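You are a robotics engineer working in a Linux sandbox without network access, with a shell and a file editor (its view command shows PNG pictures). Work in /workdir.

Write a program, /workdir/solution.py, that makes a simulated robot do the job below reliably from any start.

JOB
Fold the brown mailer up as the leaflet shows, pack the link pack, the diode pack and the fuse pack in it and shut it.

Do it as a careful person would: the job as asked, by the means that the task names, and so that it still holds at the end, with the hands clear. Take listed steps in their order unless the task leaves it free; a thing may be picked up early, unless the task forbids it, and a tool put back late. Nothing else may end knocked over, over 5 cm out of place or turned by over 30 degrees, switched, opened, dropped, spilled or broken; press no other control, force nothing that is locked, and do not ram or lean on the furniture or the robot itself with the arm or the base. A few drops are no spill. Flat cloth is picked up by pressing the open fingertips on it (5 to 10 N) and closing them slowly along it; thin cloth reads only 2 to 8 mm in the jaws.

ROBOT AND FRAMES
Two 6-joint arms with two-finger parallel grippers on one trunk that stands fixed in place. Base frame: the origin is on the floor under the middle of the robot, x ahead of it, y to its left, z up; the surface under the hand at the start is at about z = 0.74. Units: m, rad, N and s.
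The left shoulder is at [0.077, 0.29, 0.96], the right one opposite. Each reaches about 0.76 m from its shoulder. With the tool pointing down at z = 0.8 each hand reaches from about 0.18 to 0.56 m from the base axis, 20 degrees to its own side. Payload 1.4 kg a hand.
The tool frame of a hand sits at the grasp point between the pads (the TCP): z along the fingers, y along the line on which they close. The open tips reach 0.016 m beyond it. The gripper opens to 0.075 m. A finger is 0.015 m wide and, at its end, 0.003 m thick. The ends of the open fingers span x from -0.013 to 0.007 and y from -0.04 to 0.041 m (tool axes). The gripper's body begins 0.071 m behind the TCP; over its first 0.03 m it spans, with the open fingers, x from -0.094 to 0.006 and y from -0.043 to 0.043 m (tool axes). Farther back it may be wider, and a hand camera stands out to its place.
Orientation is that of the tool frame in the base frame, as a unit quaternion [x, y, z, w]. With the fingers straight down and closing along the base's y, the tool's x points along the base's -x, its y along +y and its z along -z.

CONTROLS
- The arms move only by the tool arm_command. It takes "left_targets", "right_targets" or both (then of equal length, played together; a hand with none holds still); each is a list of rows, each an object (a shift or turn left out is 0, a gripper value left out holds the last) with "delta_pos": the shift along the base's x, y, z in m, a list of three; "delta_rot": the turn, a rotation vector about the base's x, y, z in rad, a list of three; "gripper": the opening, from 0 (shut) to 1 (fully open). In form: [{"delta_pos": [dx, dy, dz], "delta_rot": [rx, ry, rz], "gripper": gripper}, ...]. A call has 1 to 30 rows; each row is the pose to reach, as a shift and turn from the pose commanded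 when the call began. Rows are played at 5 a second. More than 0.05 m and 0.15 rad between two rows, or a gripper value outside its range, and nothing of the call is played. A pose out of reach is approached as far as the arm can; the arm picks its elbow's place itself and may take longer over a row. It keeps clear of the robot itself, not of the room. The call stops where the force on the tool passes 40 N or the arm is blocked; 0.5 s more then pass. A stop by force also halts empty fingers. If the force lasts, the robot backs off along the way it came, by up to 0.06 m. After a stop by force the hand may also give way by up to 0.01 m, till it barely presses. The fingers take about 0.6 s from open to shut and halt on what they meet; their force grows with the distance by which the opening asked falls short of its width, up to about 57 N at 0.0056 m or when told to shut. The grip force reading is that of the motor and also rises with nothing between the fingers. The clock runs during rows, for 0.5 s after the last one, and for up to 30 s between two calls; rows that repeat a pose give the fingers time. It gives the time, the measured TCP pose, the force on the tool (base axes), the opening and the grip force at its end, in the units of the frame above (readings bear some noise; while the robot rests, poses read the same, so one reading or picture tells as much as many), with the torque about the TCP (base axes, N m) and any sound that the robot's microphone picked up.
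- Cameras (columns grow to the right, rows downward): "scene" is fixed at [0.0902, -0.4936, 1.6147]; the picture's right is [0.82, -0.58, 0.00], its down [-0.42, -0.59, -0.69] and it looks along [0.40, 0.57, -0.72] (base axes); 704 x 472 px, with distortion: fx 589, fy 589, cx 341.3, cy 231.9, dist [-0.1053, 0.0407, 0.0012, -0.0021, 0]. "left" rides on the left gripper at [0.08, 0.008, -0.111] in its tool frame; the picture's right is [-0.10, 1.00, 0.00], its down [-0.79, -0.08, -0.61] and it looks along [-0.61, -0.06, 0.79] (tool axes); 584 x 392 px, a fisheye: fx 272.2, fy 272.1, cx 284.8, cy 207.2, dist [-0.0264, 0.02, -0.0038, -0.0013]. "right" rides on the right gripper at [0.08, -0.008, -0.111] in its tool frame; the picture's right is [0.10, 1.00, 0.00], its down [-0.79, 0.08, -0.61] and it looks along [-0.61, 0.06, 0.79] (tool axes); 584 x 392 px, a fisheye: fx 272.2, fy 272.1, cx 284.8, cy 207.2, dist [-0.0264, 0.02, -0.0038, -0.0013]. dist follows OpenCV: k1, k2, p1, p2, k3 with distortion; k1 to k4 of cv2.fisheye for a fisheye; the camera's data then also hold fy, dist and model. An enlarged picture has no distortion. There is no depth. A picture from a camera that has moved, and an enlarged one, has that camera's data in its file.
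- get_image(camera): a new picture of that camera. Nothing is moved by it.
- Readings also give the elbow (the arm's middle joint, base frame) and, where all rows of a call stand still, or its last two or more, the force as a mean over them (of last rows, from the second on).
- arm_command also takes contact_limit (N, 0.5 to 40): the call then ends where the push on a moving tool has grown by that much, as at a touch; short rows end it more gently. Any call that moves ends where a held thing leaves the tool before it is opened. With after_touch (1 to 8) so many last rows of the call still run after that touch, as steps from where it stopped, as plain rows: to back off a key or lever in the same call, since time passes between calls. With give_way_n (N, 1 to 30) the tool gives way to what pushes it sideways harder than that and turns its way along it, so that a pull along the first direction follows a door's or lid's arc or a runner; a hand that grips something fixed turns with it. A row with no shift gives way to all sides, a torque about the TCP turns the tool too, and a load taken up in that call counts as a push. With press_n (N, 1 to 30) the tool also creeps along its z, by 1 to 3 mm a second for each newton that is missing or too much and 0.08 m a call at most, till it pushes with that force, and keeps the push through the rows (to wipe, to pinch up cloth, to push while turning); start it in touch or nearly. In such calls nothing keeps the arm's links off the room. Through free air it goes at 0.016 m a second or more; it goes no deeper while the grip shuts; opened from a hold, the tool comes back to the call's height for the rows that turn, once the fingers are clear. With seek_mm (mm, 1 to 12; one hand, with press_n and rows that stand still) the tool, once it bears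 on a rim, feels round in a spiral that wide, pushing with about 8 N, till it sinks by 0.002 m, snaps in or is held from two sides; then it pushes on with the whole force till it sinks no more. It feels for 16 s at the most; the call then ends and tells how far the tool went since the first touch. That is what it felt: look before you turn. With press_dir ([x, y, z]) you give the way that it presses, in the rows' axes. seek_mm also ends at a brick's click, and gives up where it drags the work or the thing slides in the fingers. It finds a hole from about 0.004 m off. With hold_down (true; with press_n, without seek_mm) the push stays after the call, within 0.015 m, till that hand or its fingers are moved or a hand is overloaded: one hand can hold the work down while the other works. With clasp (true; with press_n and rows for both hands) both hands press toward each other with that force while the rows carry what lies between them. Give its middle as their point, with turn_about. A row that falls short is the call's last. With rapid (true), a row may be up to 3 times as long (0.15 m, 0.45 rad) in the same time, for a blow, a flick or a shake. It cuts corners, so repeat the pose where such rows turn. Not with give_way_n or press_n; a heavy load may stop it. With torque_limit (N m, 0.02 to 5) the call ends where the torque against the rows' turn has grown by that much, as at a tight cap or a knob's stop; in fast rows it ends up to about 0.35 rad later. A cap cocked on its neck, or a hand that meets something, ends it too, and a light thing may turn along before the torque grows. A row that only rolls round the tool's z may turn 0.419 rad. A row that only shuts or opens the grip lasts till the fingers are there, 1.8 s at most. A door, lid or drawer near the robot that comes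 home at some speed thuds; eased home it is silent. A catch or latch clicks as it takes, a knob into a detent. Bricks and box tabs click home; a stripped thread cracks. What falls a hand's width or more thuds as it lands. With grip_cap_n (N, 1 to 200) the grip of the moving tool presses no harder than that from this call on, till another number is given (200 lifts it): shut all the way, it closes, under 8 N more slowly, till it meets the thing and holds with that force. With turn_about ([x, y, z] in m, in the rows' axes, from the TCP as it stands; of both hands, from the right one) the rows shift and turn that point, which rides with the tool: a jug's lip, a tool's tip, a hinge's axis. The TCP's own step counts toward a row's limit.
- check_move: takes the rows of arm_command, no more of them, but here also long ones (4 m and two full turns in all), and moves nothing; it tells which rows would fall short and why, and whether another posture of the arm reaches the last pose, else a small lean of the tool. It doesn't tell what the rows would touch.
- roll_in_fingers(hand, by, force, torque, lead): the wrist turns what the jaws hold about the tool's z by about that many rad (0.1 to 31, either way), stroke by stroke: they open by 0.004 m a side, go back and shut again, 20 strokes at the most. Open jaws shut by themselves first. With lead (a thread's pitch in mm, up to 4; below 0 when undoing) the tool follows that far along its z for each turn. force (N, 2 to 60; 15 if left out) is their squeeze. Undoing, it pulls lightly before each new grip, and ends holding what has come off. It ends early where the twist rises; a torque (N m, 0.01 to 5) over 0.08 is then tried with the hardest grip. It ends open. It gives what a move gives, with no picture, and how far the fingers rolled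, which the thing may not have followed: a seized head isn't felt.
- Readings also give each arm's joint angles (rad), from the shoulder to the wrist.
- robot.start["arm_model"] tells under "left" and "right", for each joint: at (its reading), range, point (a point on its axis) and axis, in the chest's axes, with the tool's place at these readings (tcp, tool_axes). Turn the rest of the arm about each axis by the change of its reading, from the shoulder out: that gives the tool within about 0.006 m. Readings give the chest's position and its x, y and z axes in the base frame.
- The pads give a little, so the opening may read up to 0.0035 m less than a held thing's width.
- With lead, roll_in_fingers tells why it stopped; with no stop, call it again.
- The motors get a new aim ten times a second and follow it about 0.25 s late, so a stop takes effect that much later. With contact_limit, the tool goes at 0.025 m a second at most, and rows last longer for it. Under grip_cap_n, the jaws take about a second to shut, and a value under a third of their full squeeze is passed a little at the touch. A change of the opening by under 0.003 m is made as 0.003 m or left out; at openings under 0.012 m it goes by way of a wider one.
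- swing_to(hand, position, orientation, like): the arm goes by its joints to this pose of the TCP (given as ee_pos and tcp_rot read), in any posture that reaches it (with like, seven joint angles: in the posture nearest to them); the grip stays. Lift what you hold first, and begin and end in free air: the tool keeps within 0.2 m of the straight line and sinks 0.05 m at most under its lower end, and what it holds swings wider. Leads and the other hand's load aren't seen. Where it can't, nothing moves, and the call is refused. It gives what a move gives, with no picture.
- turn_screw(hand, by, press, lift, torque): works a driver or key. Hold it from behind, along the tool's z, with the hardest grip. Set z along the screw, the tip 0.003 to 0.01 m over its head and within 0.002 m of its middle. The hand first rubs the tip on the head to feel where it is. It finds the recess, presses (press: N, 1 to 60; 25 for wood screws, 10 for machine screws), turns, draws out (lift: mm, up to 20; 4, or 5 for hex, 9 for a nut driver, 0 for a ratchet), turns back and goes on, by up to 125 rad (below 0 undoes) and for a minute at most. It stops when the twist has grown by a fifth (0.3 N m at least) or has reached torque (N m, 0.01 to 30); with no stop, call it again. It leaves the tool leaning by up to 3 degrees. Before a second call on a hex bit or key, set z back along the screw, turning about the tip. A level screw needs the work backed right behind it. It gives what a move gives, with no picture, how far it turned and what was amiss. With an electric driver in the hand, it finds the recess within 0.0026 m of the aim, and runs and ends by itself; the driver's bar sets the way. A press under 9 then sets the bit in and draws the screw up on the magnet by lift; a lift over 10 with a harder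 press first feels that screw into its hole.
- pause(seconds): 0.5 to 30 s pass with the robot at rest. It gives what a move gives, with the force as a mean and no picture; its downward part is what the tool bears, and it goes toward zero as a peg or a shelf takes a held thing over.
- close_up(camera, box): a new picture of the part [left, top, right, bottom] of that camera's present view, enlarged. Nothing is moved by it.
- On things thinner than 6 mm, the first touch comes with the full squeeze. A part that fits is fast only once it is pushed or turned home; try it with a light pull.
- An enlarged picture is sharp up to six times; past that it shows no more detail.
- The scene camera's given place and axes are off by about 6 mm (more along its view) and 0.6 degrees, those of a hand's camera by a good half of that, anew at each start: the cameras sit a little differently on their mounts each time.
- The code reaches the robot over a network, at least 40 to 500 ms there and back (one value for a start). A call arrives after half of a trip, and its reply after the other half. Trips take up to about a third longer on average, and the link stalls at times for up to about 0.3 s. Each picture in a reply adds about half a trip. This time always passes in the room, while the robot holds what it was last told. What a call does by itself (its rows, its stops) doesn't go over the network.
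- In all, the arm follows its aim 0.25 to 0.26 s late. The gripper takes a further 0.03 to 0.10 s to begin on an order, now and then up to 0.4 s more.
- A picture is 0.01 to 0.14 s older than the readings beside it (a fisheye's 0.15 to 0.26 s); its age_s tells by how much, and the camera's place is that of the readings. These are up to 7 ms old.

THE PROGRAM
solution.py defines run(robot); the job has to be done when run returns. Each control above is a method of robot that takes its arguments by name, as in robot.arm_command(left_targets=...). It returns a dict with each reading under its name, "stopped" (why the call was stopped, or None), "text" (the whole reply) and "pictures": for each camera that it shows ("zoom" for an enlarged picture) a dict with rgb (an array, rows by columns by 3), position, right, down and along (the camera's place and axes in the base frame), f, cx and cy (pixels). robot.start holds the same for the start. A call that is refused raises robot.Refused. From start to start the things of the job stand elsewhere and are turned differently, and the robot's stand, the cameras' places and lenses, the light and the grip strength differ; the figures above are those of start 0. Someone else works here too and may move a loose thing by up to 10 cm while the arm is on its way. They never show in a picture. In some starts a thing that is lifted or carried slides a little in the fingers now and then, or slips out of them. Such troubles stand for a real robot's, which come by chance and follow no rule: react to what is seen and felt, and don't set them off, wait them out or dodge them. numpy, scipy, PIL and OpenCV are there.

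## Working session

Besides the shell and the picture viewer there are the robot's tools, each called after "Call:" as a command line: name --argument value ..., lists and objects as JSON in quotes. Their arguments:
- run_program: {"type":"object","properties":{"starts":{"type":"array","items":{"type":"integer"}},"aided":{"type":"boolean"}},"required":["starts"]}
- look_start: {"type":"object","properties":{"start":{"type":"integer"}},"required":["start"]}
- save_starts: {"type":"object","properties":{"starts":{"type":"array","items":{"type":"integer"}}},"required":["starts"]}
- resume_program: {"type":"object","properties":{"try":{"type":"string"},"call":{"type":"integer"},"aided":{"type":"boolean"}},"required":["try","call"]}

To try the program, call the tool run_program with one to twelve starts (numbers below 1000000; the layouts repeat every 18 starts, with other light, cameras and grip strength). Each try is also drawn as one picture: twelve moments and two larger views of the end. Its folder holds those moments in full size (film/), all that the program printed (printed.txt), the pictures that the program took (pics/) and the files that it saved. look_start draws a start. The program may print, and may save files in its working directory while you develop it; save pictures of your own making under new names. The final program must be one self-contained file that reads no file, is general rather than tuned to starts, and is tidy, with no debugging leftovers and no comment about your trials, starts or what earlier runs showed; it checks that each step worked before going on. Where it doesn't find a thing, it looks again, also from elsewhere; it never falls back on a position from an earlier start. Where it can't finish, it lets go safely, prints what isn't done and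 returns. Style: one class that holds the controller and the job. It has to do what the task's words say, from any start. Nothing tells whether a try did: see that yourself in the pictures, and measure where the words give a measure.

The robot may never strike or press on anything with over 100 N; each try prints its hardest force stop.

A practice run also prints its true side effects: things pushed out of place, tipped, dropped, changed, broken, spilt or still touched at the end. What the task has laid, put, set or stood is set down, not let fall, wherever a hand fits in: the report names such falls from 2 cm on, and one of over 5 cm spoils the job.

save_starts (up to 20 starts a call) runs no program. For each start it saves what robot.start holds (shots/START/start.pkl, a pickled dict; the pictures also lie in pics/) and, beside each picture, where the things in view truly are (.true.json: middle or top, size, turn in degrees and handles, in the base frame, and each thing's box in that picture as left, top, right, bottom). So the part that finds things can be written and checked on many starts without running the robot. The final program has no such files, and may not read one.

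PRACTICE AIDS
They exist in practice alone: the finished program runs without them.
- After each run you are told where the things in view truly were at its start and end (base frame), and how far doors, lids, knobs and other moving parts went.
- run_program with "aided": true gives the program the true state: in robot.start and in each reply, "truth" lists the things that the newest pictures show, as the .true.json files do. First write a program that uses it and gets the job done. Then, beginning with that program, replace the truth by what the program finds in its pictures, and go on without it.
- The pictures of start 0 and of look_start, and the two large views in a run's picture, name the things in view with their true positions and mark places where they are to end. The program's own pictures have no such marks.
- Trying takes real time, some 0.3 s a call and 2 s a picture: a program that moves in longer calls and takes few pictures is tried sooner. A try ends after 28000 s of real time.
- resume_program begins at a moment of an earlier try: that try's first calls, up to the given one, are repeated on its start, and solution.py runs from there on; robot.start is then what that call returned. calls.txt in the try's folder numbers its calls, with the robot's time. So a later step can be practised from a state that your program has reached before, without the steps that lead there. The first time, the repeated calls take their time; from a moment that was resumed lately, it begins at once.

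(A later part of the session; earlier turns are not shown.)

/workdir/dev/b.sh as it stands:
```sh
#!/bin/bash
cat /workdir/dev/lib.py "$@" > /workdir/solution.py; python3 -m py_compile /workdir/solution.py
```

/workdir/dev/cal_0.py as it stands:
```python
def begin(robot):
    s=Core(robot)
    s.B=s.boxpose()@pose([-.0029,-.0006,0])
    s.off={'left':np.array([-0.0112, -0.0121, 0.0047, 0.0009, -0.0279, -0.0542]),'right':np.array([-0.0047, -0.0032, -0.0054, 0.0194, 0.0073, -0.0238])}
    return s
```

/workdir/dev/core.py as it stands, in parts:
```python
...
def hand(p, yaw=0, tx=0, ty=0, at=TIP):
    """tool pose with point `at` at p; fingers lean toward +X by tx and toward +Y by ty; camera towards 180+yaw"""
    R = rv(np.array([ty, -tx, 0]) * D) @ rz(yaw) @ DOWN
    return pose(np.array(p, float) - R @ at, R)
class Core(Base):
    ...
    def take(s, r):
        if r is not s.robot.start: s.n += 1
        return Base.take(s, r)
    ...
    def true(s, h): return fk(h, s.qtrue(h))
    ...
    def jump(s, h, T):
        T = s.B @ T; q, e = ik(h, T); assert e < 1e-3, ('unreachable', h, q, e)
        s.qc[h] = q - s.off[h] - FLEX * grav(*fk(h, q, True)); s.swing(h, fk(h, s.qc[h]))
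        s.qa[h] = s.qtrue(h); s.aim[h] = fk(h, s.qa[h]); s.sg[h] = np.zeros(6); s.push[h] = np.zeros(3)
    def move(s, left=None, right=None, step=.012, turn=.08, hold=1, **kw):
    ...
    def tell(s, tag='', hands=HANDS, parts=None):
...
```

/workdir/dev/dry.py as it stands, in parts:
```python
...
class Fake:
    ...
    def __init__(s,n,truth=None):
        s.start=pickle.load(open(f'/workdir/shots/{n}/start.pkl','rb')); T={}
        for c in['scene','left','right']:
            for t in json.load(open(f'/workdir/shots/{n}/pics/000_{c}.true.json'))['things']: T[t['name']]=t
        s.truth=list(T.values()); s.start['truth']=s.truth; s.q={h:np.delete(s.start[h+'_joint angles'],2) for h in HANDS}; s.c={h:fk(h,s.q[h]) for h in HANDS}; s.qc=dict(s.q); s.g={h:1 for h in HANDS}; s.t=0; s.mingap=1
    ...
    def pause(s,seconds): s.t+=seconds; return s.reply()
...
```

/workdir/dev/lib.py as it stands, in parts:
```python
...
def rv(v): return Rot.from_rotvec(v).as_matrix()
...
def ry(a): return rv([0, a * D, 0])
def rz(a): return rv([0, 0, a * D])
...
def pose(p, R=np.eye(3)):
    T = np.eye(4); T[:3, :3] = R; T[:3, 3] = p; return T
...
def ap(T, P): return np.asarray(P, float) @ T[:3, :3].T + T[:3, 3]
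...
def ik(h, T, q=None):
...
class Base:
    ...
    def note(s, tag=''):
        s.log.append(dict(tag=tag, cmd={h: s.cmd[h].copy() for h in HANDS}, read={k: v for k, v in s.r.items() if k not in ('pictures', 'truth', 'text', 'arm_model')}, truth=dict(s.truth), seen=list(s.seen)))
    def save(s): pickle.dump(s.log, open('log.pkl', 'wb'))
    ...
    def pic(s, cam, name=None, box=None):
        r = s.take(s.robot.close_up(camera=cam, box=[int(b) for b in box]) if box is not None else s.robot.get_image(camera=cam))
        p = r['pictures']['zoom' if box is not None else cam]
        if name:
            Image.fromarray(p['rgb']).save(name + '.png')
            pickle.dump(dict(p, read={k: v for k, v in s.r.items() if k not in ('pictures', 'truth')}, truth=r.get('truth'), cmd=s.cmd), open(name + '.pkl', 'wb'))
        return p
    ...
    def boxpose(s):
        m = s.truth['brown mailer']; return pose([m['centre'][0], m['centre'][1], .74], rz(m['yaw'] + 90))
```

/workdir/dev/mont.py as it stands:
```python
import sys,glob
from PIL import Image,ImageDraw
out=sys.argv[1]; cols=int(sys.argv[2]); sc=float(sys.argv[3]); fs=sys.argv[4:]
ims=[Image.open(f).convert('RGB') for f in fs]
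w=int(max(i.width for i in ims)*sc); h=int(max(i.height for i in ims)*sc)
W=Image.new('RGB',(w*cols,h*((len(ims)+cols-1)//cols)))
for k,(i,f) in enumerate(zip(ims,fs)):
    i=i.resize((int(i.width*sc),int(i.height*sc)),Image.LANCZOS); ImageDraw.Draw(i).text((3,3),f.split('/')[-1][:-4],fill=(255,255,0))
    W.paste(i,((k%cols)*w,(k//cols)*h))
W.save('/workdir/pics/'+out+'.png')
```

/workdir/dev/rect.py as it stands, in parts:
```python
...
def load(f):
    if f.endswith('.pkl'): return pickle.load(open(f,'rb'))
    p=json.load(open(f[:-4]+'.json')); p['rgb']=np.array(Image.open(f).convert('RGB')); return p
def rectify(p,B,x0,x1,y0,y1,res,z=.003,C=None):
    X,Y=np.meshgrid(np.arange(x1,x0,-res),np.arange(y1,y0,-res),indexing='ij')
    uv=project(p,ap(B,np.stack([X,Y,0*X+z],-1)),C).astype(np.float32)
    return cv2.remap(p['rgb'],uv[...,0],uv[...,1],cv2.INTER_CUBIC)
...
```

View /workdir/pics/deck.png

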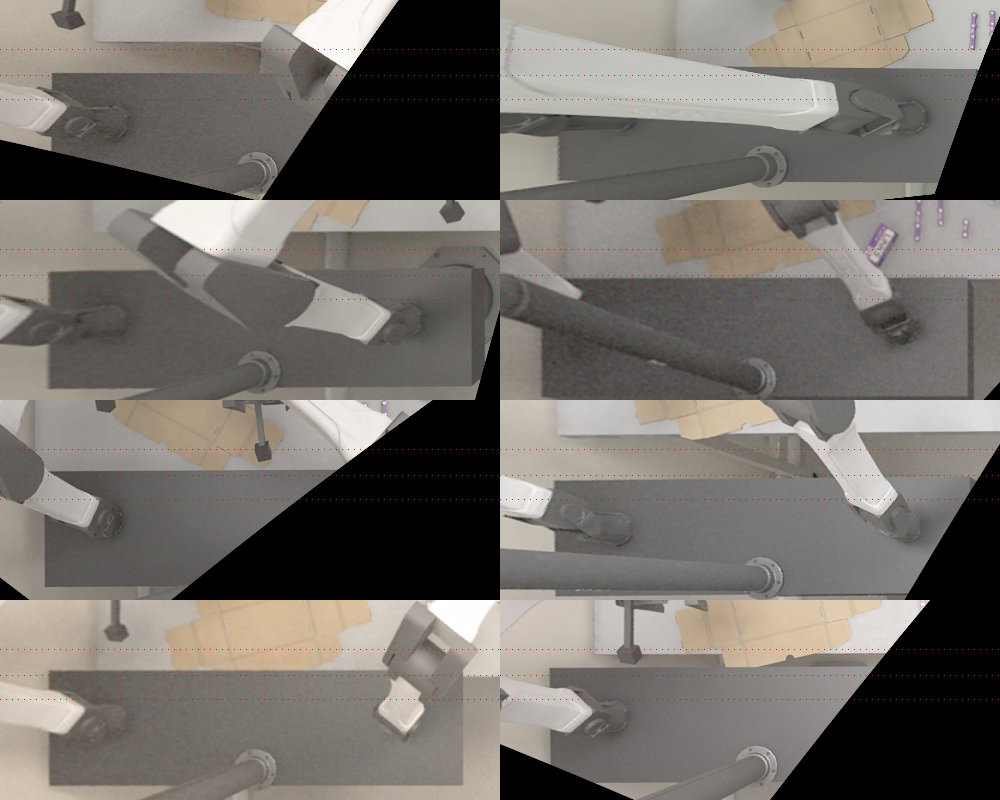

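```bash
cd /workdir && cat > dev/e10.py <<'E'
def main(robot):
    s=begin(robot); Y=-.171
    R=lambda z,a,w,y=Y:hand([0,y,z],0,0,-a,np.array([.001,w/2+.001,.016]))
    W=lambda:s.r['right_grip_width']
    s.jump('right',R(.05,-3,.075)); s.move(right=(R(.015,-3,.075),1),hold=2)
    s.move(right=[(R(.003,-3,.075),1,[0,0,-2]),(R(.003,-3,.075),1,[0,0,-18])],step=.004,hold=1); s.tell('down',['right'])
    s.move(right=(R(.003,-3,.07),0),hold=5,grip_cap_n=9); s.tell('shut',['right'])
    for a in [10,20,30,40,50,60,70]:
        s.move(right=(R(.003,a,W()),0),turn=.06,hold=1); s.tell(f'{a}',['right'])
    s.pic('right','p0')
    s.move(right=(R(.003,70,W()),1),hold=3); s.tell('open',['right'])
    s.move(right=(R(.005,70,.075),1,[0,0,0]),hold=1)
    s.move(right=(R(.06,50,.075,Y+.03),1),hold=2); s.tell('back',['right'])
    for i in range(2): s.take(robot.pause(seconds=10)); s.tell('wait',['right'])
    s.pic('right','p3')
E
dev/b.sh dev/core.py dev/shape.py dev/cal_0.py dev/e10.py && python3 dev/dry.py 0
```

```text
Traceback (most recent call last):
  File "/workdir/dev/dry.py", line 113, in <module>
    ns['run'](f); print('dry ok, t=',round(f.t))
    ~~~~~~~~~^^^
  File "<string>", line 209, in run
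  File "<string>", line 251, in main
  File "<string>", line 184, in move
AssertionError: ('IK short', 'right', np.float64(0.0635), array([0.6249, 1.3875, 0.6646, 1.5359, 2.0705, 0.8624]), array([-0.    , -0.1718,  0.0036]))
```

```bash
cd /workdir && python3 - <<'E'
exec(open('dev/lib.py').read()); exec(open('dev/core.py').read())
B=pose([.42,.045,.74],rz(-6))
for h,yaw in[('right',0),('left',0),('right',180)]:
  for a in range(0,90,10):
    q,e=ik(h,B@hand([0,-.171,.003],yaw,0,-a,np.array([.001,.033*(1 if yaw==0 else -1),.016]))); print(h,yaw,a,np.round(q,2),round(e,2))
E
```

```text
right 0 0 [0.34 0.77 1.67 0.7  1.57 0.45] -0.84
right 0 10 [0.41 0.84 1.54 0.85 1.72 0.52] -0.68
right 0 20 [0.48 0.93 1.38 1.03 1.86 0.61] -0.5
right 0 30 [0.53 1.06 1.17 1.25 1.98 0.71] -0.29
right 0 40 [0.58 1.24 0.88 1.51 2.09 0.82] -0.03
right 0 50 [0.62 1.6  0.24 1.54 2.18 0.95] 0.43
right 0 60 [0.66 1.66 0.24 1.54 2.25 1.09] 0.58
right 0 70 [0.68 1.73 0.24 1.54 2.29 1.24] 0.73
right 0 80 [0.7  1.8  0.24 1.54 2.32 1.41] 0.9
left 0 0 [0.88 1.5  0.24 1.4  1.57 0.77] 0.54
left 0 10 [0.84 1.5  0.24 1.29 1.44 0.74] 0.28
left 0 20 [0.8  1.5  0.24 1.17 1.3  0.72] 0.05
left 0 30 [0.75 1.23 0.82 0.76 1.16 0.72] -0.16
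left 0 40 [0.71 1.13 1.1  0.47 1.01 0.73] -0.35
left 0 50 [0.66 1.09 1.29 0.2  0.86 0.77] -0.5
left 0 60 [ 0.62  1.09  1.42 -0.08  0.72  0.85] -0.62
left 0 70 [ 0.59  1.14  1.51 -0.42  0.59  1.  ] -0.56
left 0 80 [ 0.57  1.25  1.54 -0.84  0.49  1.23] -0.46
right 180 0 [ 0.46  0.55  2.09  0.5   1.57 -2.06] 0.51
right 180 10 [ 0.54  0.61  1.96  0.68  1.71 -2.06] 0.43
right 180 20 [ 0.61  0.71  1.8   0.86  1.83 -2.06] 0.33
right 180 30 [ 0.67  0.83  1.63  1.07  1.94 -2.06] 0.23
right 180 40 [ 0.72  0.98  1.42  1.29  2.02 -2.06] 0.12
right 180 50 [ 0.77  1.15  1.19  1.54  2.09 -2.06] 0.01
right 180 60 [ 0.8   1.37  0.88  1.54  2.14 -1.95] 0.29
right 180 70 [ 0.82  1.75  0.24  1.54  2.17 -1.82] 0.76
right 180 80 [ 0.84  1.83  0.24  1.54  2.19 -1.7 ] 0.9
```

```bash
cd /workdir && cat > dev/e10.py <<'E'
def main(robot):
    s=begin(robot); Y=-.171
    R=lambda z,a,w,y=Y:hand([0,y,z],0,0,-a,np.array([.001,w/2+.001,.016]))
    W=lambda:s.r['right_grip_width']
    s.jump('right',R(.05,-3,.075))
    for k in range(3):
        s.move(right=(R(.015,-3,.075),1),hold=2); s.tell('free',['right'])
        s.move(right=[(R(.003,-3,.075),1,[0,0,-2]),(R(.003,-3,.075),1,[0,0,-18])],step=.004,hold=1)
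        s.move(right=(R(.003,-3,.07),0),hold=5,grip_cap_n=9); s.tell('shut',['right'])
        for a in [12,24,35]:
            s.move(right=(R(.003,a,W()),0),turn=.06,hold=1); s.tell(f'{a}',['right'])
        s.pic('right',f'p{k}')
        s.move(right=(R(.003,35,W()),1),hold=3); s.tell('open',['right'])
        s.move(right=(R(.005,35,.075),1,[0,0,0]),hold=1)
        s.move(right=(R(.015,-3,.075),1),hold=2); s.tell('back',['right'])
    for i in range(2): s.take(robot.pause(seconds=10)); s.tell('wait',['right'])
    s.pic('right','p3')
E
dev/b.sh dev/core.py dev/shape.py dev/cal_0.py dev/e10.py && python3 dev/dry.py 0
```

```text
dry ok, t= 77
```

Call:
run_program --starts '[0]' --aided true

```text
start 0: the program ran to its end; ended at 80 s after 34 calls; force stops 0; side effects: none; picture: runs/015_start0/film.png
truly, at the start (base frame, m): brown mailer middle [0.42, 0.045, 0.741], turned -96.0 degrees; link pack middle [0.505, -0.244, 0.748], turned 4.0 degrees; brown mailer inside top [0.424, 0.045, 0.743], turned -96.0 degrees; diode pack middle [0.607, -0.185, 0.748], turned 57.0 degrees; fuse pack middle [0.552, 0.317, 0.748], turned -154.0 degrees; brown mailer left front ear middle [0.346, 0.178, 0.741], turned to -0.0 degrees (shut 90.0, open 0.0); brown mailer front wall middle [0.332, 0.054, 0.741], turned to 0.0 degrees (shut 90.0, open 0.0); brown mailer left outer wall middle [0.434, 0.181, 0.741], turned to -0.0 degrees (shut 90.0, open 0.0); brown mailer left wall top middle [0.438, 0.216, 0.741], turned to 0.0 degrees (shut 90.0, open 0.0); brown mailer left inner wall middle [0.441, 0.251, 0.741], turned to 0.0 degrees (shut 90.0, open 0.0); brown mailer right front ear middle [0.321, -0.07, 0.741], turned to -0.0 degrees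 (shut 90.0, open 0.0); two-stud strip middle [0.36, -0.405, 0.745], turned -5.0 degrees; brown mailer left back ear middle [0.52, 0.161, 0.741], turned to 0.0 degrees (shut 90.0, open 0.0); brown mailer back wall middle [0.509, 0.036, 0.741], turned to -0.0 degrees (shut 90.0, open 0.0); brown mailer right outer wall middle [0.407, -0.09, 0.741], turned to -0.0 degrees (shut 90.0, open 0.0); three-stud strip middle [0.4, -0.35, 0.745], turned 1.0 degrees
truly, at the end (base frame, m): brown mailer middle [0.42, 0.042, 0.742], turned -94.0 degrees; link pack middle [0.505, -0.244, 0.748], turned 4.0 degrees; brown mailer inside top [0.424, 0.042, 0.743], turned -94.0 degrees; diode pack middle [0.607, -0.185, 0.748], turned 57.0 degrees; fuse pack middle [0.552, 0.317, 0.748], turned -154.0 degrees; brown mailer right inner wall middle [0.408, -0.154, 0.766], turned to 48.6 degrees (shut 90.0, open 0.0); brown mailer right wall top middle [0.409, -0.13, 0.742], turned to 0.3 degrees (shut 90.0, open 0.0); brown mailer right outer wall middle [0.412, -0.094, 0.741], turned to -0.0 degrees (shut 90.0, open 0.0); brown mailer right front ear middle [0.325, -0.077, 0.742], turned to 0.0 degrees (shut 90.0, open 0.0); brown mailer right back ear middle [0.5, -0.088, 0.742], turned to 0.0 degrees (shut 90.0, open 0.0); four-stud strip middle [0.38, -0.3, 0.745], turned -3.0 degrees; three-stud strip middle [0.4, -0.35, 0.745], turned 1.0 degrees; brown mailer right lid wing middle [0.589, -0.085, 0.742], turned to 0.0 degrees (shut 90.0, open 0.0); five-stud strip middle [0.55, -0.315, 0.745], turned 2.0 degrees; brown mailer left front ear middle [0.34, 0.172, 0.742], turned to 0.0 degrees (shut 90.0, open 0.0); brown mailer front wall middle [0.331, 0.047, 0.742], turned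 to 0.0 degrees (shut 90.0, open 0.0)
truly, parts that move: brown mailer left front ear turns from 90 (shut) to 0 (open) degrees: -0 at the start, -0 to -0 on the way, 0 at the end; brown mailer front wall turns from 90 (shut) to 0 (open) degrees: 0 at the start, 0 to 0 on the way, 0 at the end; brown mailer left outer wall turns from 90 (shut) to 0 (open) degrees: -0 at the start, -0 to -0 on the way, -0 at the end; brown mailer left wall top turns from 90 (shut) to 0 (open) degrees: 0 at the start, 0 to 0 on the way, 0 at the end; brown mailer left inner wall turns from 90 (shut) to 0 (open) degrees: 0 at the start, 0 to 0 on the way, 0 at the end; brown mailer right front ear turns from 90 (shut) to 0 (open) degrees: -0 at the start, -0 to -0 on the way, 0 at the end; brown mailer left back ear turns from 90 (shut) to 0 (open) degrees: 0 at the start, 0 to 0 on the way, 0 at the end; brown mailer back wall turns from 90 (shut) to 0 (open) degrees: -0 at the start, -0 to -0 on the way, -0 at the end
#2 free r tip=[-0.6 -208.8 11.7] e=[-0.6 0.6 -1.3] F=[0.1 0. -0.8] w=74.9,0.0 box=[3 1],0,t0
#4 shut r tip=[-1.9 -211.3 -1.6] e=[-1.9 -4.4 -2.7] F=[0.1 1.4 -12.1] w=62.1,9.2 box=[3 -2],0,t0 riw=1 rwt=-1
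#5 12 r tip=[-1. -209.3 6.8] e=[-1. -6.9 -2.9] F=[0.6 1.5 -10.2] w=61.8,7.1 box=[3 -2],0,t0 riw=14 rwt=1
#6 24 r tip=[-1.7 -206.8 12.9] e=[-1.7 -6.6 -3.1] F=[1.8 2.3 -8.8] w=59.5,11.6 box=[3 -2],0,t0 riw=26 rwt=1
#7 35 r tip=[-1.6 -202.8 17.5] e=[-1.6 -6.6 -3.2] F=[1.9 3.1 -9.8] w=59.5,11.1 box=[3 -2],0,t0 riw=37 rwt=1
#9 open r tip=[-1.4 -207.5 22.4] e=[-1.4 -11.3 1.7] F=[1.5 3.3 -11.7] w=73.9,0.1 box=[3 -2],0,t0 riw=14 rwt=-1
#11 back r tip=[0.4 -209.7 13.6] e=[0.4 -0.3 0.6] F=[0. 0.1 -0.2] w=74.9,0.0 box=[3 -2],0,t0 riw=14
#12 free r tip=[0.2 -209.5 13.7] e=[0.2 -0. 0.7] F=[0. 0.1 -0.3] w=74.9,0.0 box=[3 -2],0,t0 riw=14
#14 shut r tip=[-2.2 -210.7 -1.4] e=[-2.2 -3.7 -2.5] F=[0.3 1.3 -11.5] w=63.4,9.2 box=[2 -4],1,t0 riw=13
#15 12 r tip=[-1.5 -210.3 7. ] e=[-1.5 -7.3 -2.8] F=[0.9 1.1 -9.9] w=58.9,13.6 box=[2 -3],1,t0 riw=28
#16 24 r tip=[-1.9 -205.5 13.3] e=[-1.9 -6.6 -2.1] F=[1.8 2.2 -9.3] w=58.6,12.1 box=[2 -3],1,t0 riw=40 rwt=1
#17 35 r tip=[-1.9 -202. 17.2] e=[-1.9 -6.2 -3.2] F=[1.9 3. -10.3] w=58.2,9.4 box=[2 -3],1,t0 riw=51 rwt=1
#19 open r tip=[-1.2 -207.5 22.5] e=[-1.2 -11.8 2.2] F=[1.5 3.3 -12.2] w=73.9,0.0 box=[2 -3],1,t0 riw=22 rwt=-1
#21 back r tip=[0.4 -209.3 13.2] e=[0.4 0.1 0.2] F=[0. -0. 0.2] w=74.9,0.1 box=[2 -3],1,t0 riw=22
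#22 free r tip=[0.4 -209.3 13.2] e=[0.4 0.1 0.2] F=[0. -0. 0.2] w=74.9,0.0 box=[2 -3],1,t0 riw=22
#24 shut r tip=[-2.2 -211.6 -1.7] e=[-2.2 -4.7 -2.8] F=[0.2 1.4 -11.9] w=63.4,7.5 box=[3 -6],1,t0 riw=22
#25 12 r tip=[-4.3 -204.8 5.4] e=[-4.3 -1.8 -4.4] F=[0.9 0.9 -9.4] w=50.9,6.4 box=[2 -7],1,t0 riw=49 rwt=3
#26 24 r tip=[-4.9 -201. 10.2] e=[-4.9 -5.9 -3.5] F=[1.8 1.6 -9.5] w=44.2,6.1 box=[2 -7],1,t0 riw=68 rwt=1
#27 35 r tip=[-7.1 -193.4 10.8] e=[-7.1 -3.5 -5.4] F=[2.2 1.6 -12.1] w=34.2,0.0 box=[1 -7],2,t0 riw=91 rwt=2
#29 open r tip=[-5.7 -206.8 23.6] e=[-5.7 -21. 10.3] F=[0.9 4.2 -15.1] w=73.6,0.1 box=[1 -8],2,t0 riw=49 rwt=1
#31 back r tip=[0.7 -210.2 13.4] e=[0.7 -0.8 0.4] F=[-0. 0. 0.] w=74.9,0.0 box=[3 -2],2,t0 riw=49
#32 wait r tip=[0.4 -210.9 14. ] e=[0.4 -1.4 1.1] F=[-0. 0. 0.] w=74.9,0.1 box=[3 -2],2,t0 riw=49
#33 wait r tip=[-0.1 -210.8 14.4] e=[-0.1 -1.3 1.5] F=[0. 0. 0.] w=74.9,0.1 box=[3 -2],2,t0 riw=49
```

```bash
cd /workdir
python3 - <<'E'
import sys,json; sys.path.insert(0,'dev')
from lib import *
from rect import *
ims=[]; a=(.1,.95,-.6,.65,.0028)
for n in range(18):
    st=pickle.load(open(f'shots/{n}/start.pkl','rb')); p=st['pictures']['scene']
    im=rectify(p,np.eye(4),*a,z=.74); im=(255*(im/np.percentile(im,98)).clip(0,1)**.8).astype(np.uint8)
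    T={}
    for c in['scene','left','right']:
        for t in json.load(open(f'shots/{n}/pics/000_{c}.true.json'))['things']: T[t['name']]=t
    px=lambda P:np.round(np.c_[(a[3]-P[:,1])/a[4],(a[1]-P[:,0])/a[4]]).astype(np.int32)
    from flat import OUT
    m=T['brown mailer']; B=pose([*m['centre'][:2],.74],rz(m['yaw']+90))
    cv2.polylines(im,[px(ap(B,np.c_[OUT,0*OUT[:,0]]))],True,(255,255,0),1)
    for k,t in T.items():
        if 'mailer' in k or 'centre' not in t or 'size' not in t: continue
        w,h=t['size'][:2]; P=ap(pose(t['centre'],rz(t.get('yaw',0))),np.array([(-w,-h,0),(w,-h,0),(w,h,0),(-w,h,0)])/2)
        cv2.polylines(im,[px(P)],True,(0,255,0) if 'pack' in k else (255,0,0),1)
    cv2.drawMarker(im,tuple(px(np.array([[.39,0]]))[0].tolist()),(0,0,255),0,12,2)
    cv2.putText(im,f"{n}: {m['centre'][0]:.2f},{m['centre'][1]:.2f},{m['yaw']+90:.0f}",(4,16),0,.55,(0,255,255),2); ims.append(im)
for k in range(2): Image.fromarray(np.vstack([np.hstack(ims[i:i+3]) for i in range(9*k,9*k+9,3)])).save(f'pics/lay{k}.png')
E
```

```text
(no output)
```

View /workdir/pics/lay0.png

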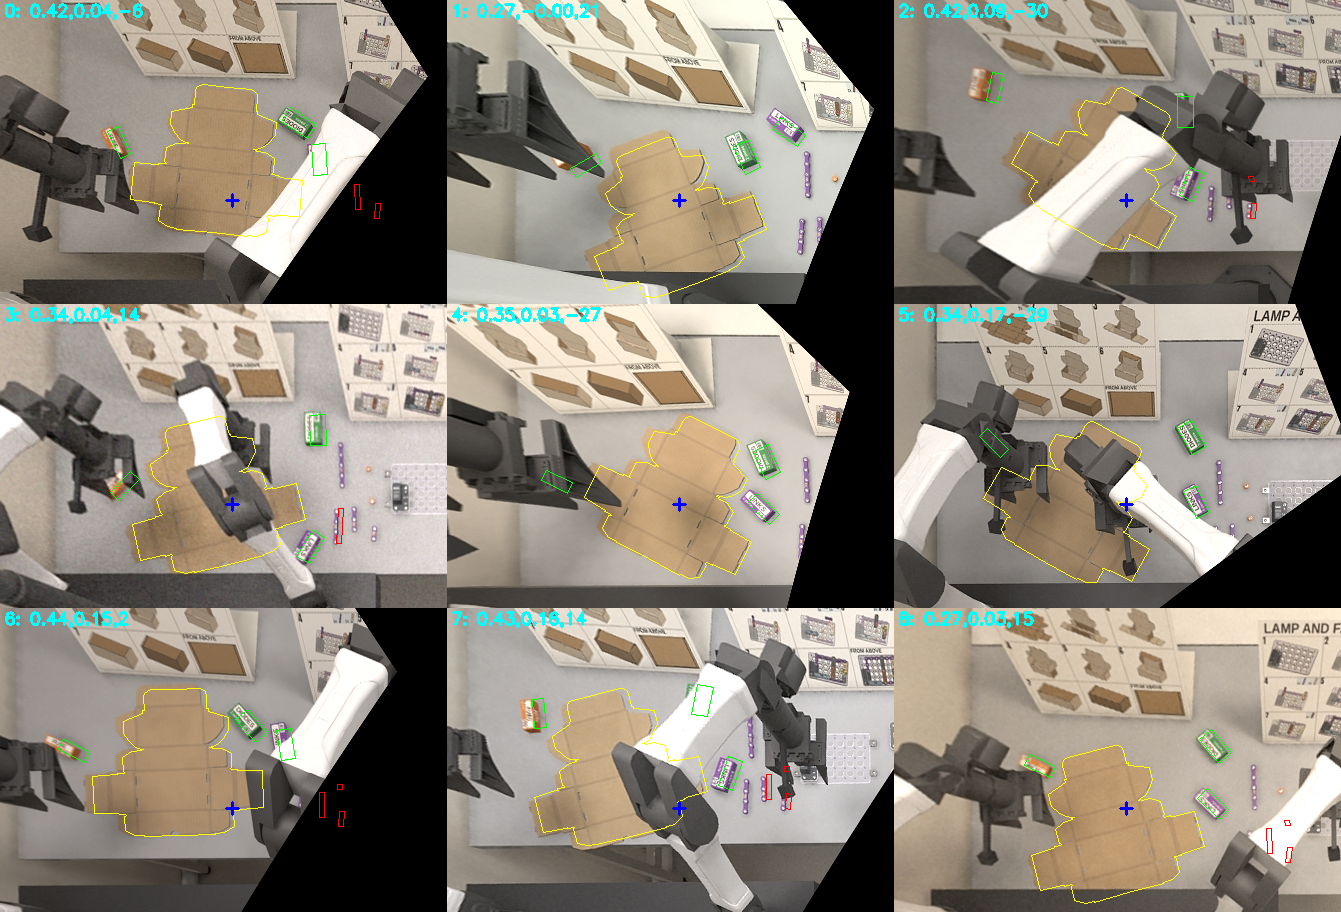

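View /workdir/pics/lay1.png

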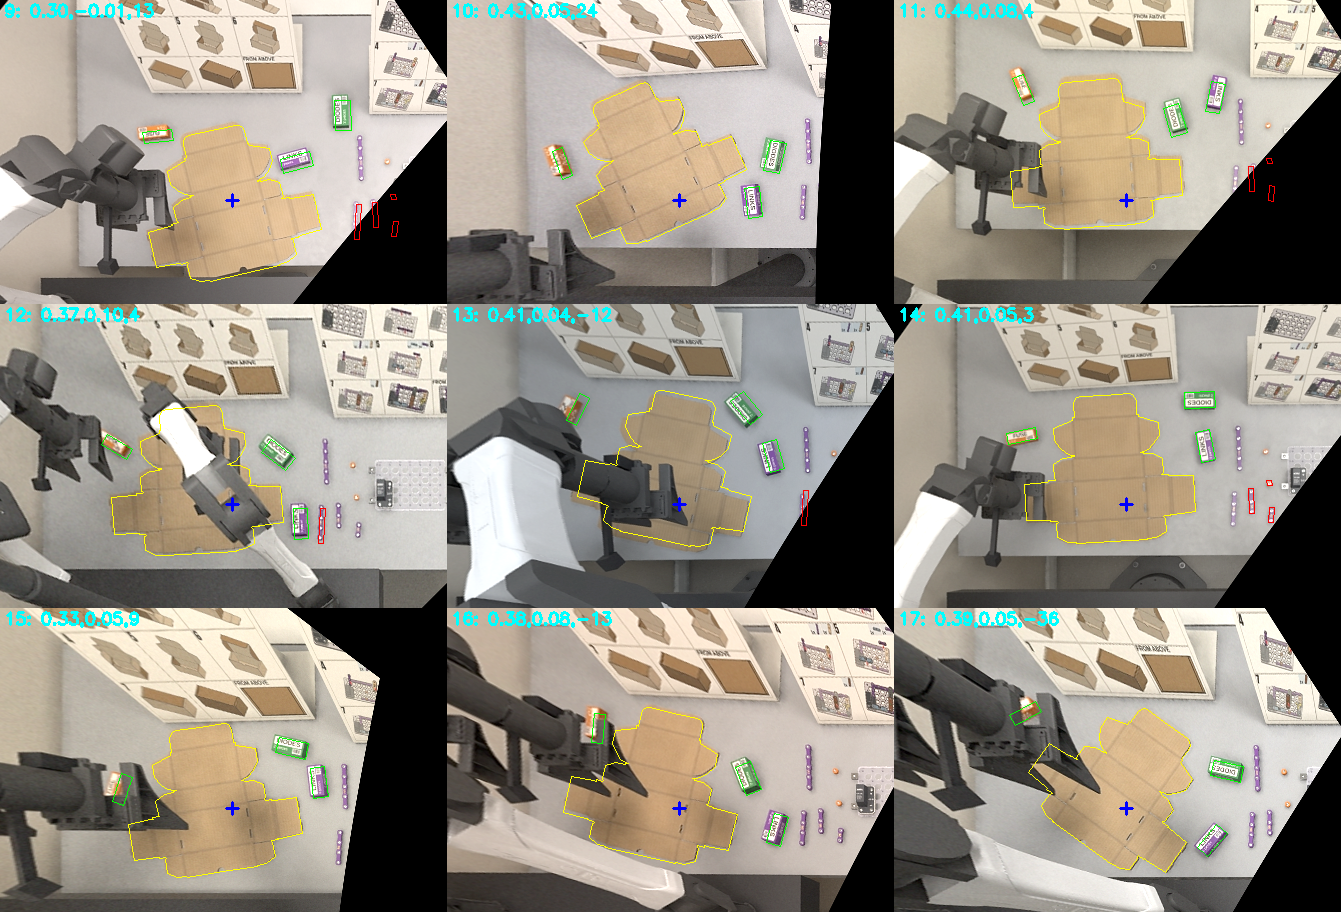

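```bash
cd /workdir; ls -la --time-style=full-iso runs/015_start0 runs/015_start0/pics solution.py | cut -c30- | head -24; ls -d --time-style=full-iso -l runs/01*/film.png | cut -c30-; ls pics; ls runs/002_start0/pics | head -30
```

```text
1 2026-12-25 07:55:56.270821677 +0000 solution.py



4096 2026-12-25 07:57:58.758873505 +0000 .
4096 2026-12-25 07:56:23.694869496 +0000 ..
 711 1970-01-01 00:00:00.000000000 +0000 calls.txt
4096 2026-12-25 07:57:58.746873505 +0000 film
5932 1970-01-01 00:00:00.000000000 +0000 film.png
2365 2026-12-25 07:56:44.670242395 +0000 p0.pkl
4958 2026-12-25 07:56:44.666870380 +0000 p0.png
2363 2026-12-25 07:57:06.448084111 +0000 p1.pkl
3263 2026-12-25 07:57:06.446871299 +0000 p1.png
2362 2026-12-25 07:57:28.387041573 +0000 p2.pkl
5091 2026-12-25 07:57:28.382872224 +0000 p2.png
2346 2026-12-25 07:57:51.270361351 +0000 p3.pkl
5731 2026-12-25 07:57:51.266873189 +0000 p3.png
4096 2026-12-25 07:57:51.133926063 +0000 pics
2399 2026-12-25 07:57:49.326873107 +0000 printed.txt
6511 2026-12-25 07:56:23.699631525 +0000 solution.py
4309 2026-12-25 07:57:51.270757551 +0000 states.pkl



019 1970-01-01 00:00:00.000000000 +0000 runs/010_start0/film.png
197 1970-01-01 00:00:00.000000000 +0000 runs/011_start0/film.png
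703 1970-01-01 00:00:00.000000000 +0000 runs/012_start0/film.png
383 1970-01-01 00:00:00.000000000 +0000 runs/013_start0/film.png
910 1970-01-01 00:00:00.000000000 +0000 runs/014_start0/film.png
932 1970-01-01 00:00:00.000000000 +0000 runs/015_start0/film.png
deck.png
lay0.png
lay1.png
leaf.png
m.png
m2.png
scenes0.png
scenes1.png
scenes2.png
000_left.json
000_left.png
000_right.json
000_right.png
000_scene.json
000_scene.png
001_zoom.json
001_zoom.png
002_zoom.json
002_zoom.png
003_zoom.json
003_zoom.png
004_zoom.json
004_zoom.png
005_zoom.json
005_zoom.png
006_zoom.json
006_zoom.png
007_zoom.json
007_zoom.png
010_zoom.json
010_zoom.png
011_scene.json
011_scene.png
```

View /workdir/pics/leaf.png

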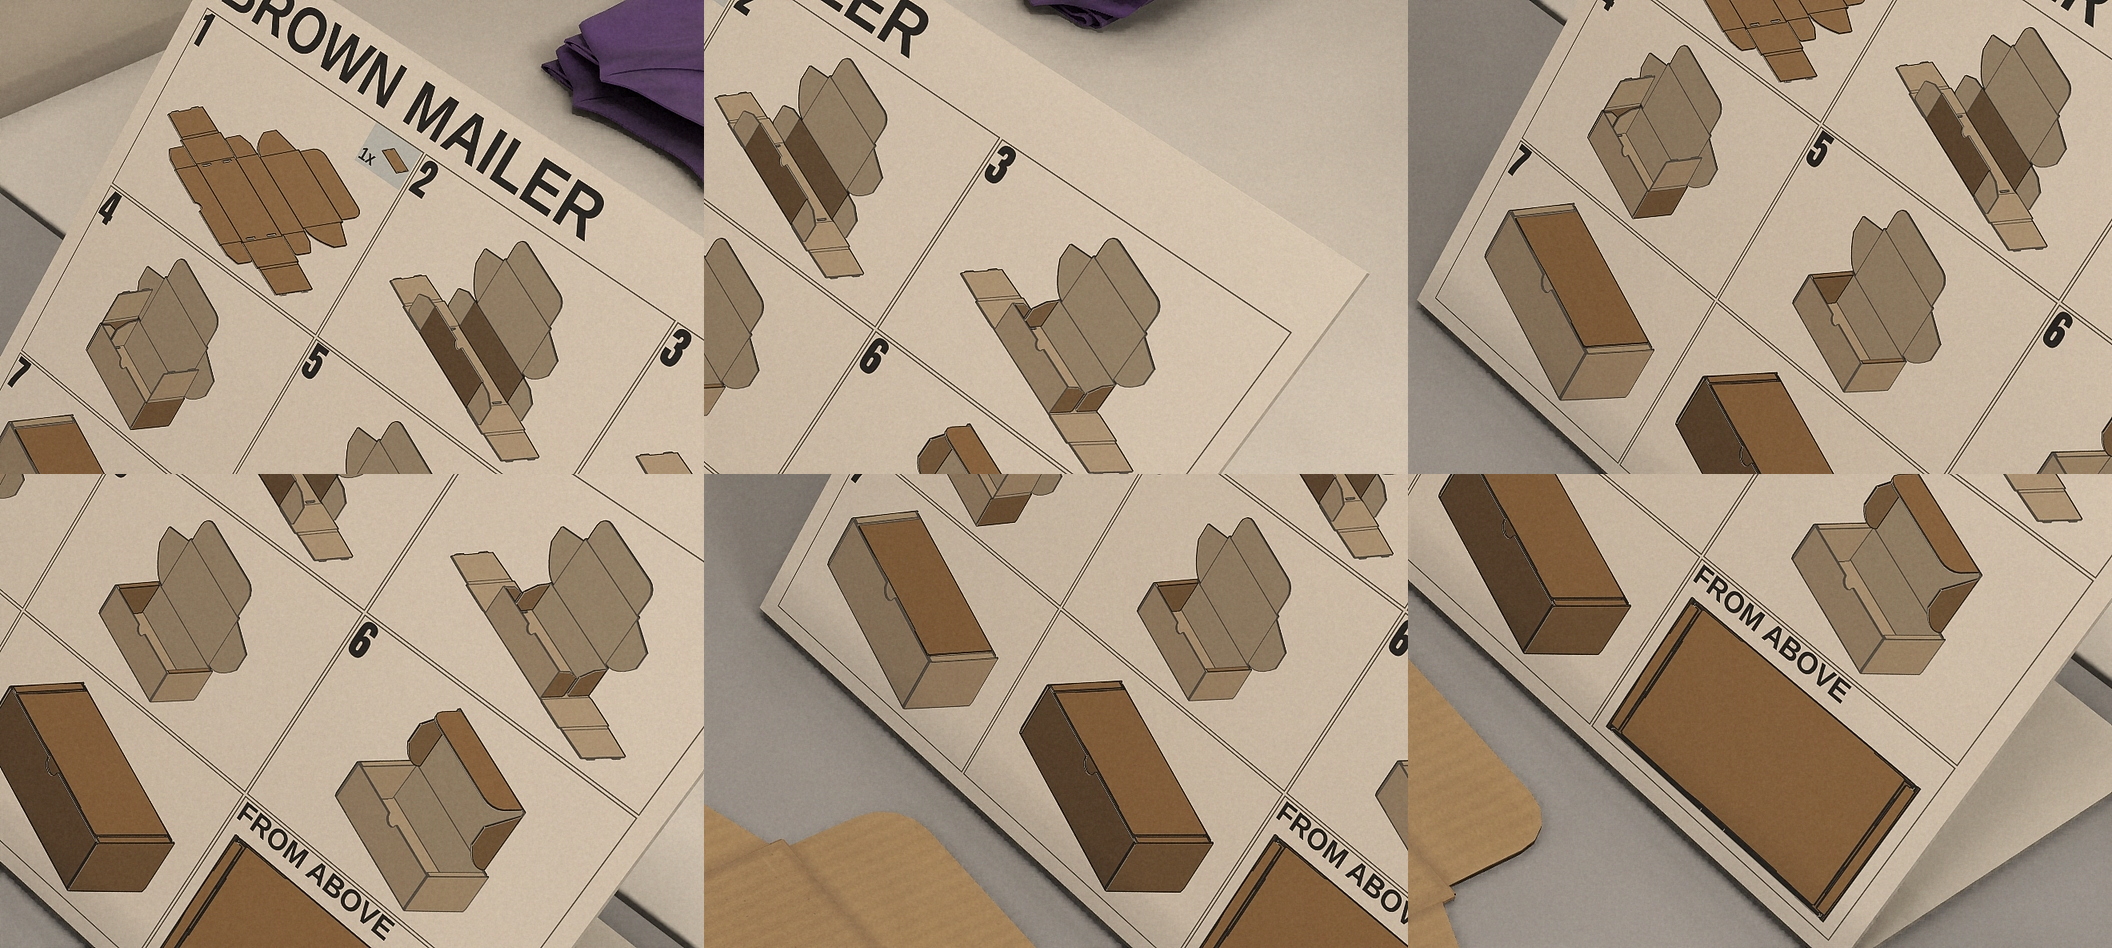

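```bash
cd /workdir && python3 dev/mont.py a 2 1 runs/015_start0/p0.png runs/015_start0/p2.png runs/015_start0/p3.png runs/010_start0/p0.png
```

```text
(no output)
```

View /workdir/pics/a.png

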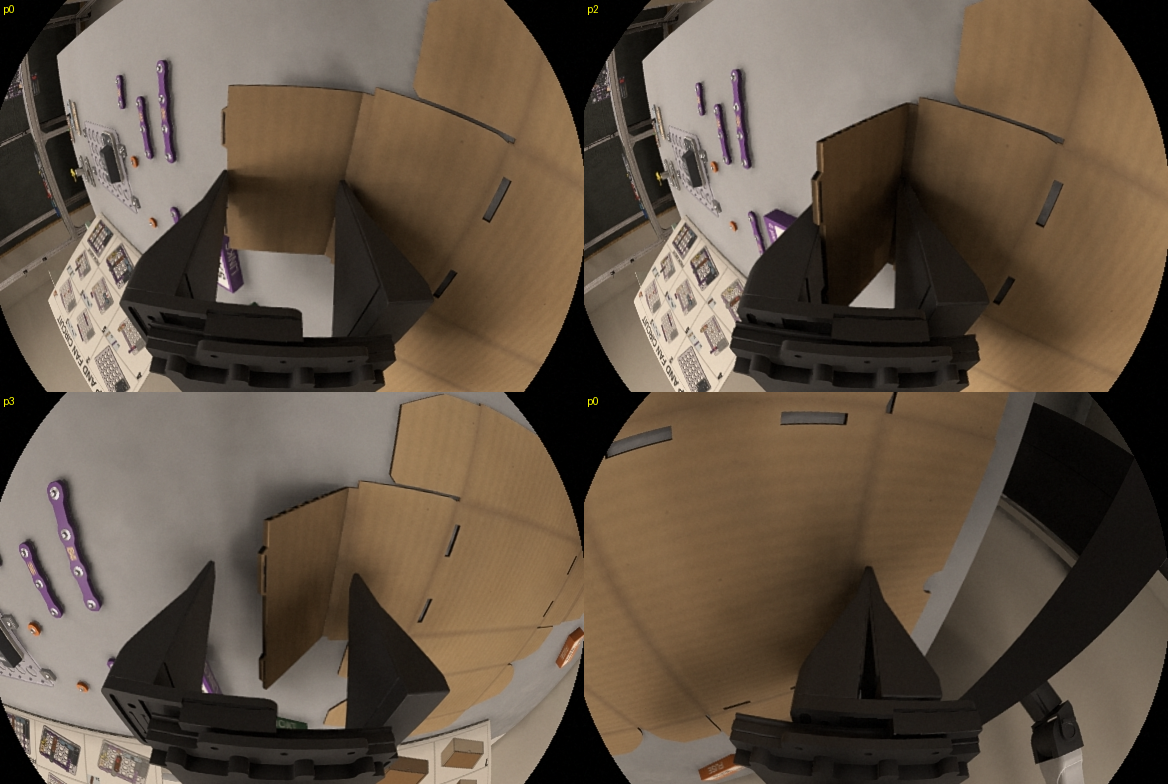

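```bash
cd /workdir && cat > dev/cal_4.py <<'E'
def begin(robot):
    s=Core(robot)
    s.B=s.boxpose()@pose([-.0022,.0014,0],rv([0,0,.0129]))
    s.off={'left':np.array([-0.0091,0.0033,-0.016,0.0196,0.0032,-0.0947]),'right':np.array([0.0321,-0.006,-0.009,-0.0191,0.0542,-0.0242])}
    return s
E
cat > dev/e11.py <<'E'
def main(robot):
    s=begin(robot); Y=.03; X=-.052
    R=lambda z,a,w,x=X:hand([x,Y,z],90,-a,0,np.array([.001,-w/2-.001,.016]))
    W=lambda:s.r['right_grip_width']
    s.jump('left',hand([-.15,.2,.22],0,0,0))
    s.jump('right',R(.05,-3,.075))
    def down():
        s.move(right=(R(.015,-3,.075),1),hold=2); s.tell('free',['right'])
        s.move(right=[(R(.003,-3,.075),1,[0,0,-2]),(R(.003,-3,.075),1,[0,0,-24])],step=.004,hold=1)
    down()
    s.move(right=(R(.003,-3,.07),0),hold=5,grip_cap_n=10); s.tell('shut',['right'])
    for a in [15,30,45,55]:
        s.move(right=(R(.003,a,W()),0),turn=.08,hold=1); s.tell(f'{a}',['right'])
    s.move(right=(R(.003,55,W()),1),hold=3)
    s.move(right=(R(.005,55,.075),1,[0,0,0]),hold=1)
    down()
    for w in [.06,.045,.03,.015,.003]:
        s.move(right=(R(.003,0,w),max(0,w-.004)/.075),hold=1,step=.004,grip_cap_n=25); s.tell(f'w{w}',['right'])
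    G=lambda a,h=.012:hand([-.0565-h*np.cos(a*D),Y,.0015+h*np.sin(a*D)],90,90-a,0)
    s.move(right=(G(90),.2,[0,0,0]),hold=2)
    cur=90
    for top in [90,110,130,148]:
        s.move(right=(G(cur,.02),0),hold=3,grip_cap_n=200)
        s.move(right=[(G(a,.02),0,[0,0,-10]) for a in np.linspace(cur,top,4)],hold=3); s.tell(f'top{top}',['right'])
        cur=max(75,.64*top-9.5)
        s.move(right=[(G(a,.02),0,[0,0,0]) for a in np.linspace(top,cur,4)],hold=0)
        s.move(right=(G(cur,.02),1),hold=3); s.tell(f'rest',['right'])
    s.take(robot.pause(seconds=20)); s.tell('wait',['right'])
E
dev/b.sh dev/core.py dev/shape.py dev/cal_4.py dev/e11.py && python3 dev/dry.py 4
```

```text
  !! arm gap 6 t=4.0Traceback (most recent call last):
  File "/workdir/dev/dry.py", line 113, in <module>
    ns['run'](f); print('dry ok, t=',round(f.t))
    ~~~~~~~~~^^^
  File "<string>", line 209, in run
  File "<string>", line 255, in main
  File "<string>", line 184, in move
AssertionError: ('IK short', 'right', np.float64(0.0257), array([ 0.812 ,  1.5559,  0.2402,  1.5359,  1.0114, -0.3567]), array([-0.0528,  0.03  ,  0.0036]))
```

```bash
cd /workdir && python3 - <<'E'
exec(open('dev/lib.py').read()); exec(open('dev/core.py').read())
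for bx,by,yaw in[(.35,.03,-27),(.37,.05,0),(.37,.05,-15),(.34,.03,0)]:
 B=pose([bx,by,.74],rz(yaw))
 for Y in(-.07,-.03,.03):
  o=[]
  for ty in(0,10,20):
    ok=[a for a in range(0,75,2) if ik('right',B@pose([-.052,Y,.003],ry(a))@hand([0,0,0],90,0,ty,np.array([.001,-.033,.016])))[1]<-.12]
    o.append((min(ok),max(ok)) if ok else None)
  print(bx,by,yaw,Y,o)
E
```

```text
0.35 0.03 -27 -0.07 [(0, 56), (0, 66), (0, 74)]
0.35 0.03 -27 -0.03 [(0, 50), (0, 64), (0, 74)]
0.35 0.03 -27 0.03 [(0, 24), (0, 52), (0, 72)]
0.37 0.05 0 -0.07 [(0, 32), (0, 40), (0, 46)]
0.37 0.05 0 -0.03 [(0, 28), (0, 36), (0, 44)]
0.37 0.05 0 0.03 [(0, 16), (0, 28), (0, 38)]
0.37 0.05 -15 -0.07 [(0, 40), (0, 52), (0, 60)]
0.37 0.05 -15 -0.03 [(0, 34), (0, 46), (0, 58)]
0.37 0.05 -15 0.03 [(0, 8), (0, 30), (0, 48)]
0.34 0.03 0 -0.07 [(0, 40), (0, 46), (0, 52)]
0.34 0.03 0 -0.03 [(0, 36), (0, 44), (0, 50)]
0.34 0.03 0 0.03 [(0, 28), (0, 38), (0, 48)]
```

```bash
cd /workdir && sed -i 's/Y=.03; X/Y=-.06; X/; s/\[15,30,45,55\]/[15,30,45,52]/; s/R(.003,55/R(.003,52/g; s/R(.005,55/R(.005,52/; s/hand(\[-.15,.2,.22\],0,0,0)/hand([-.1,.27,.22],0,0,0)/' dev/e11.py && dev/b.sh dev/core.py dev/shape.py dev/cal_4.py dev/e11.py && python3 dev/dry.py 4
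```

```text
Traceback (most recent call last):
  File "/workdir/dev/dry.py", line 113, in <module>
    ns['run'](f); print('dry ok, t=',round(f.t))
    ~~~~~~~~~^^^
  File "<string>", line 209, in run
  File "<string>", line 266, in main
  File "<string>", line 184, in move
AssertionError: ('IK short', 'right', np.float64(0.0453), array([ 0.6178,  1.397 ,  0.8132,  1.5359,  0.7282, -0.7943]), array([-0.0395, -0.06  ,  0.0121]))
```

```bash
cd /workdir && sed -i 's/G=lambda a,h=.012:.*/G=lambda a,h=.012:pose([-.0565,Y,.0015],ry(a-90))@hand([0,0,h],90,0,18)/' dev/e11.py && dev/b.sh dev/core.py dev/shape.py dev/cal_4.py dev/e11.py && python3 dev/dry.py 4
```

```text
dry ok, t= 101
```

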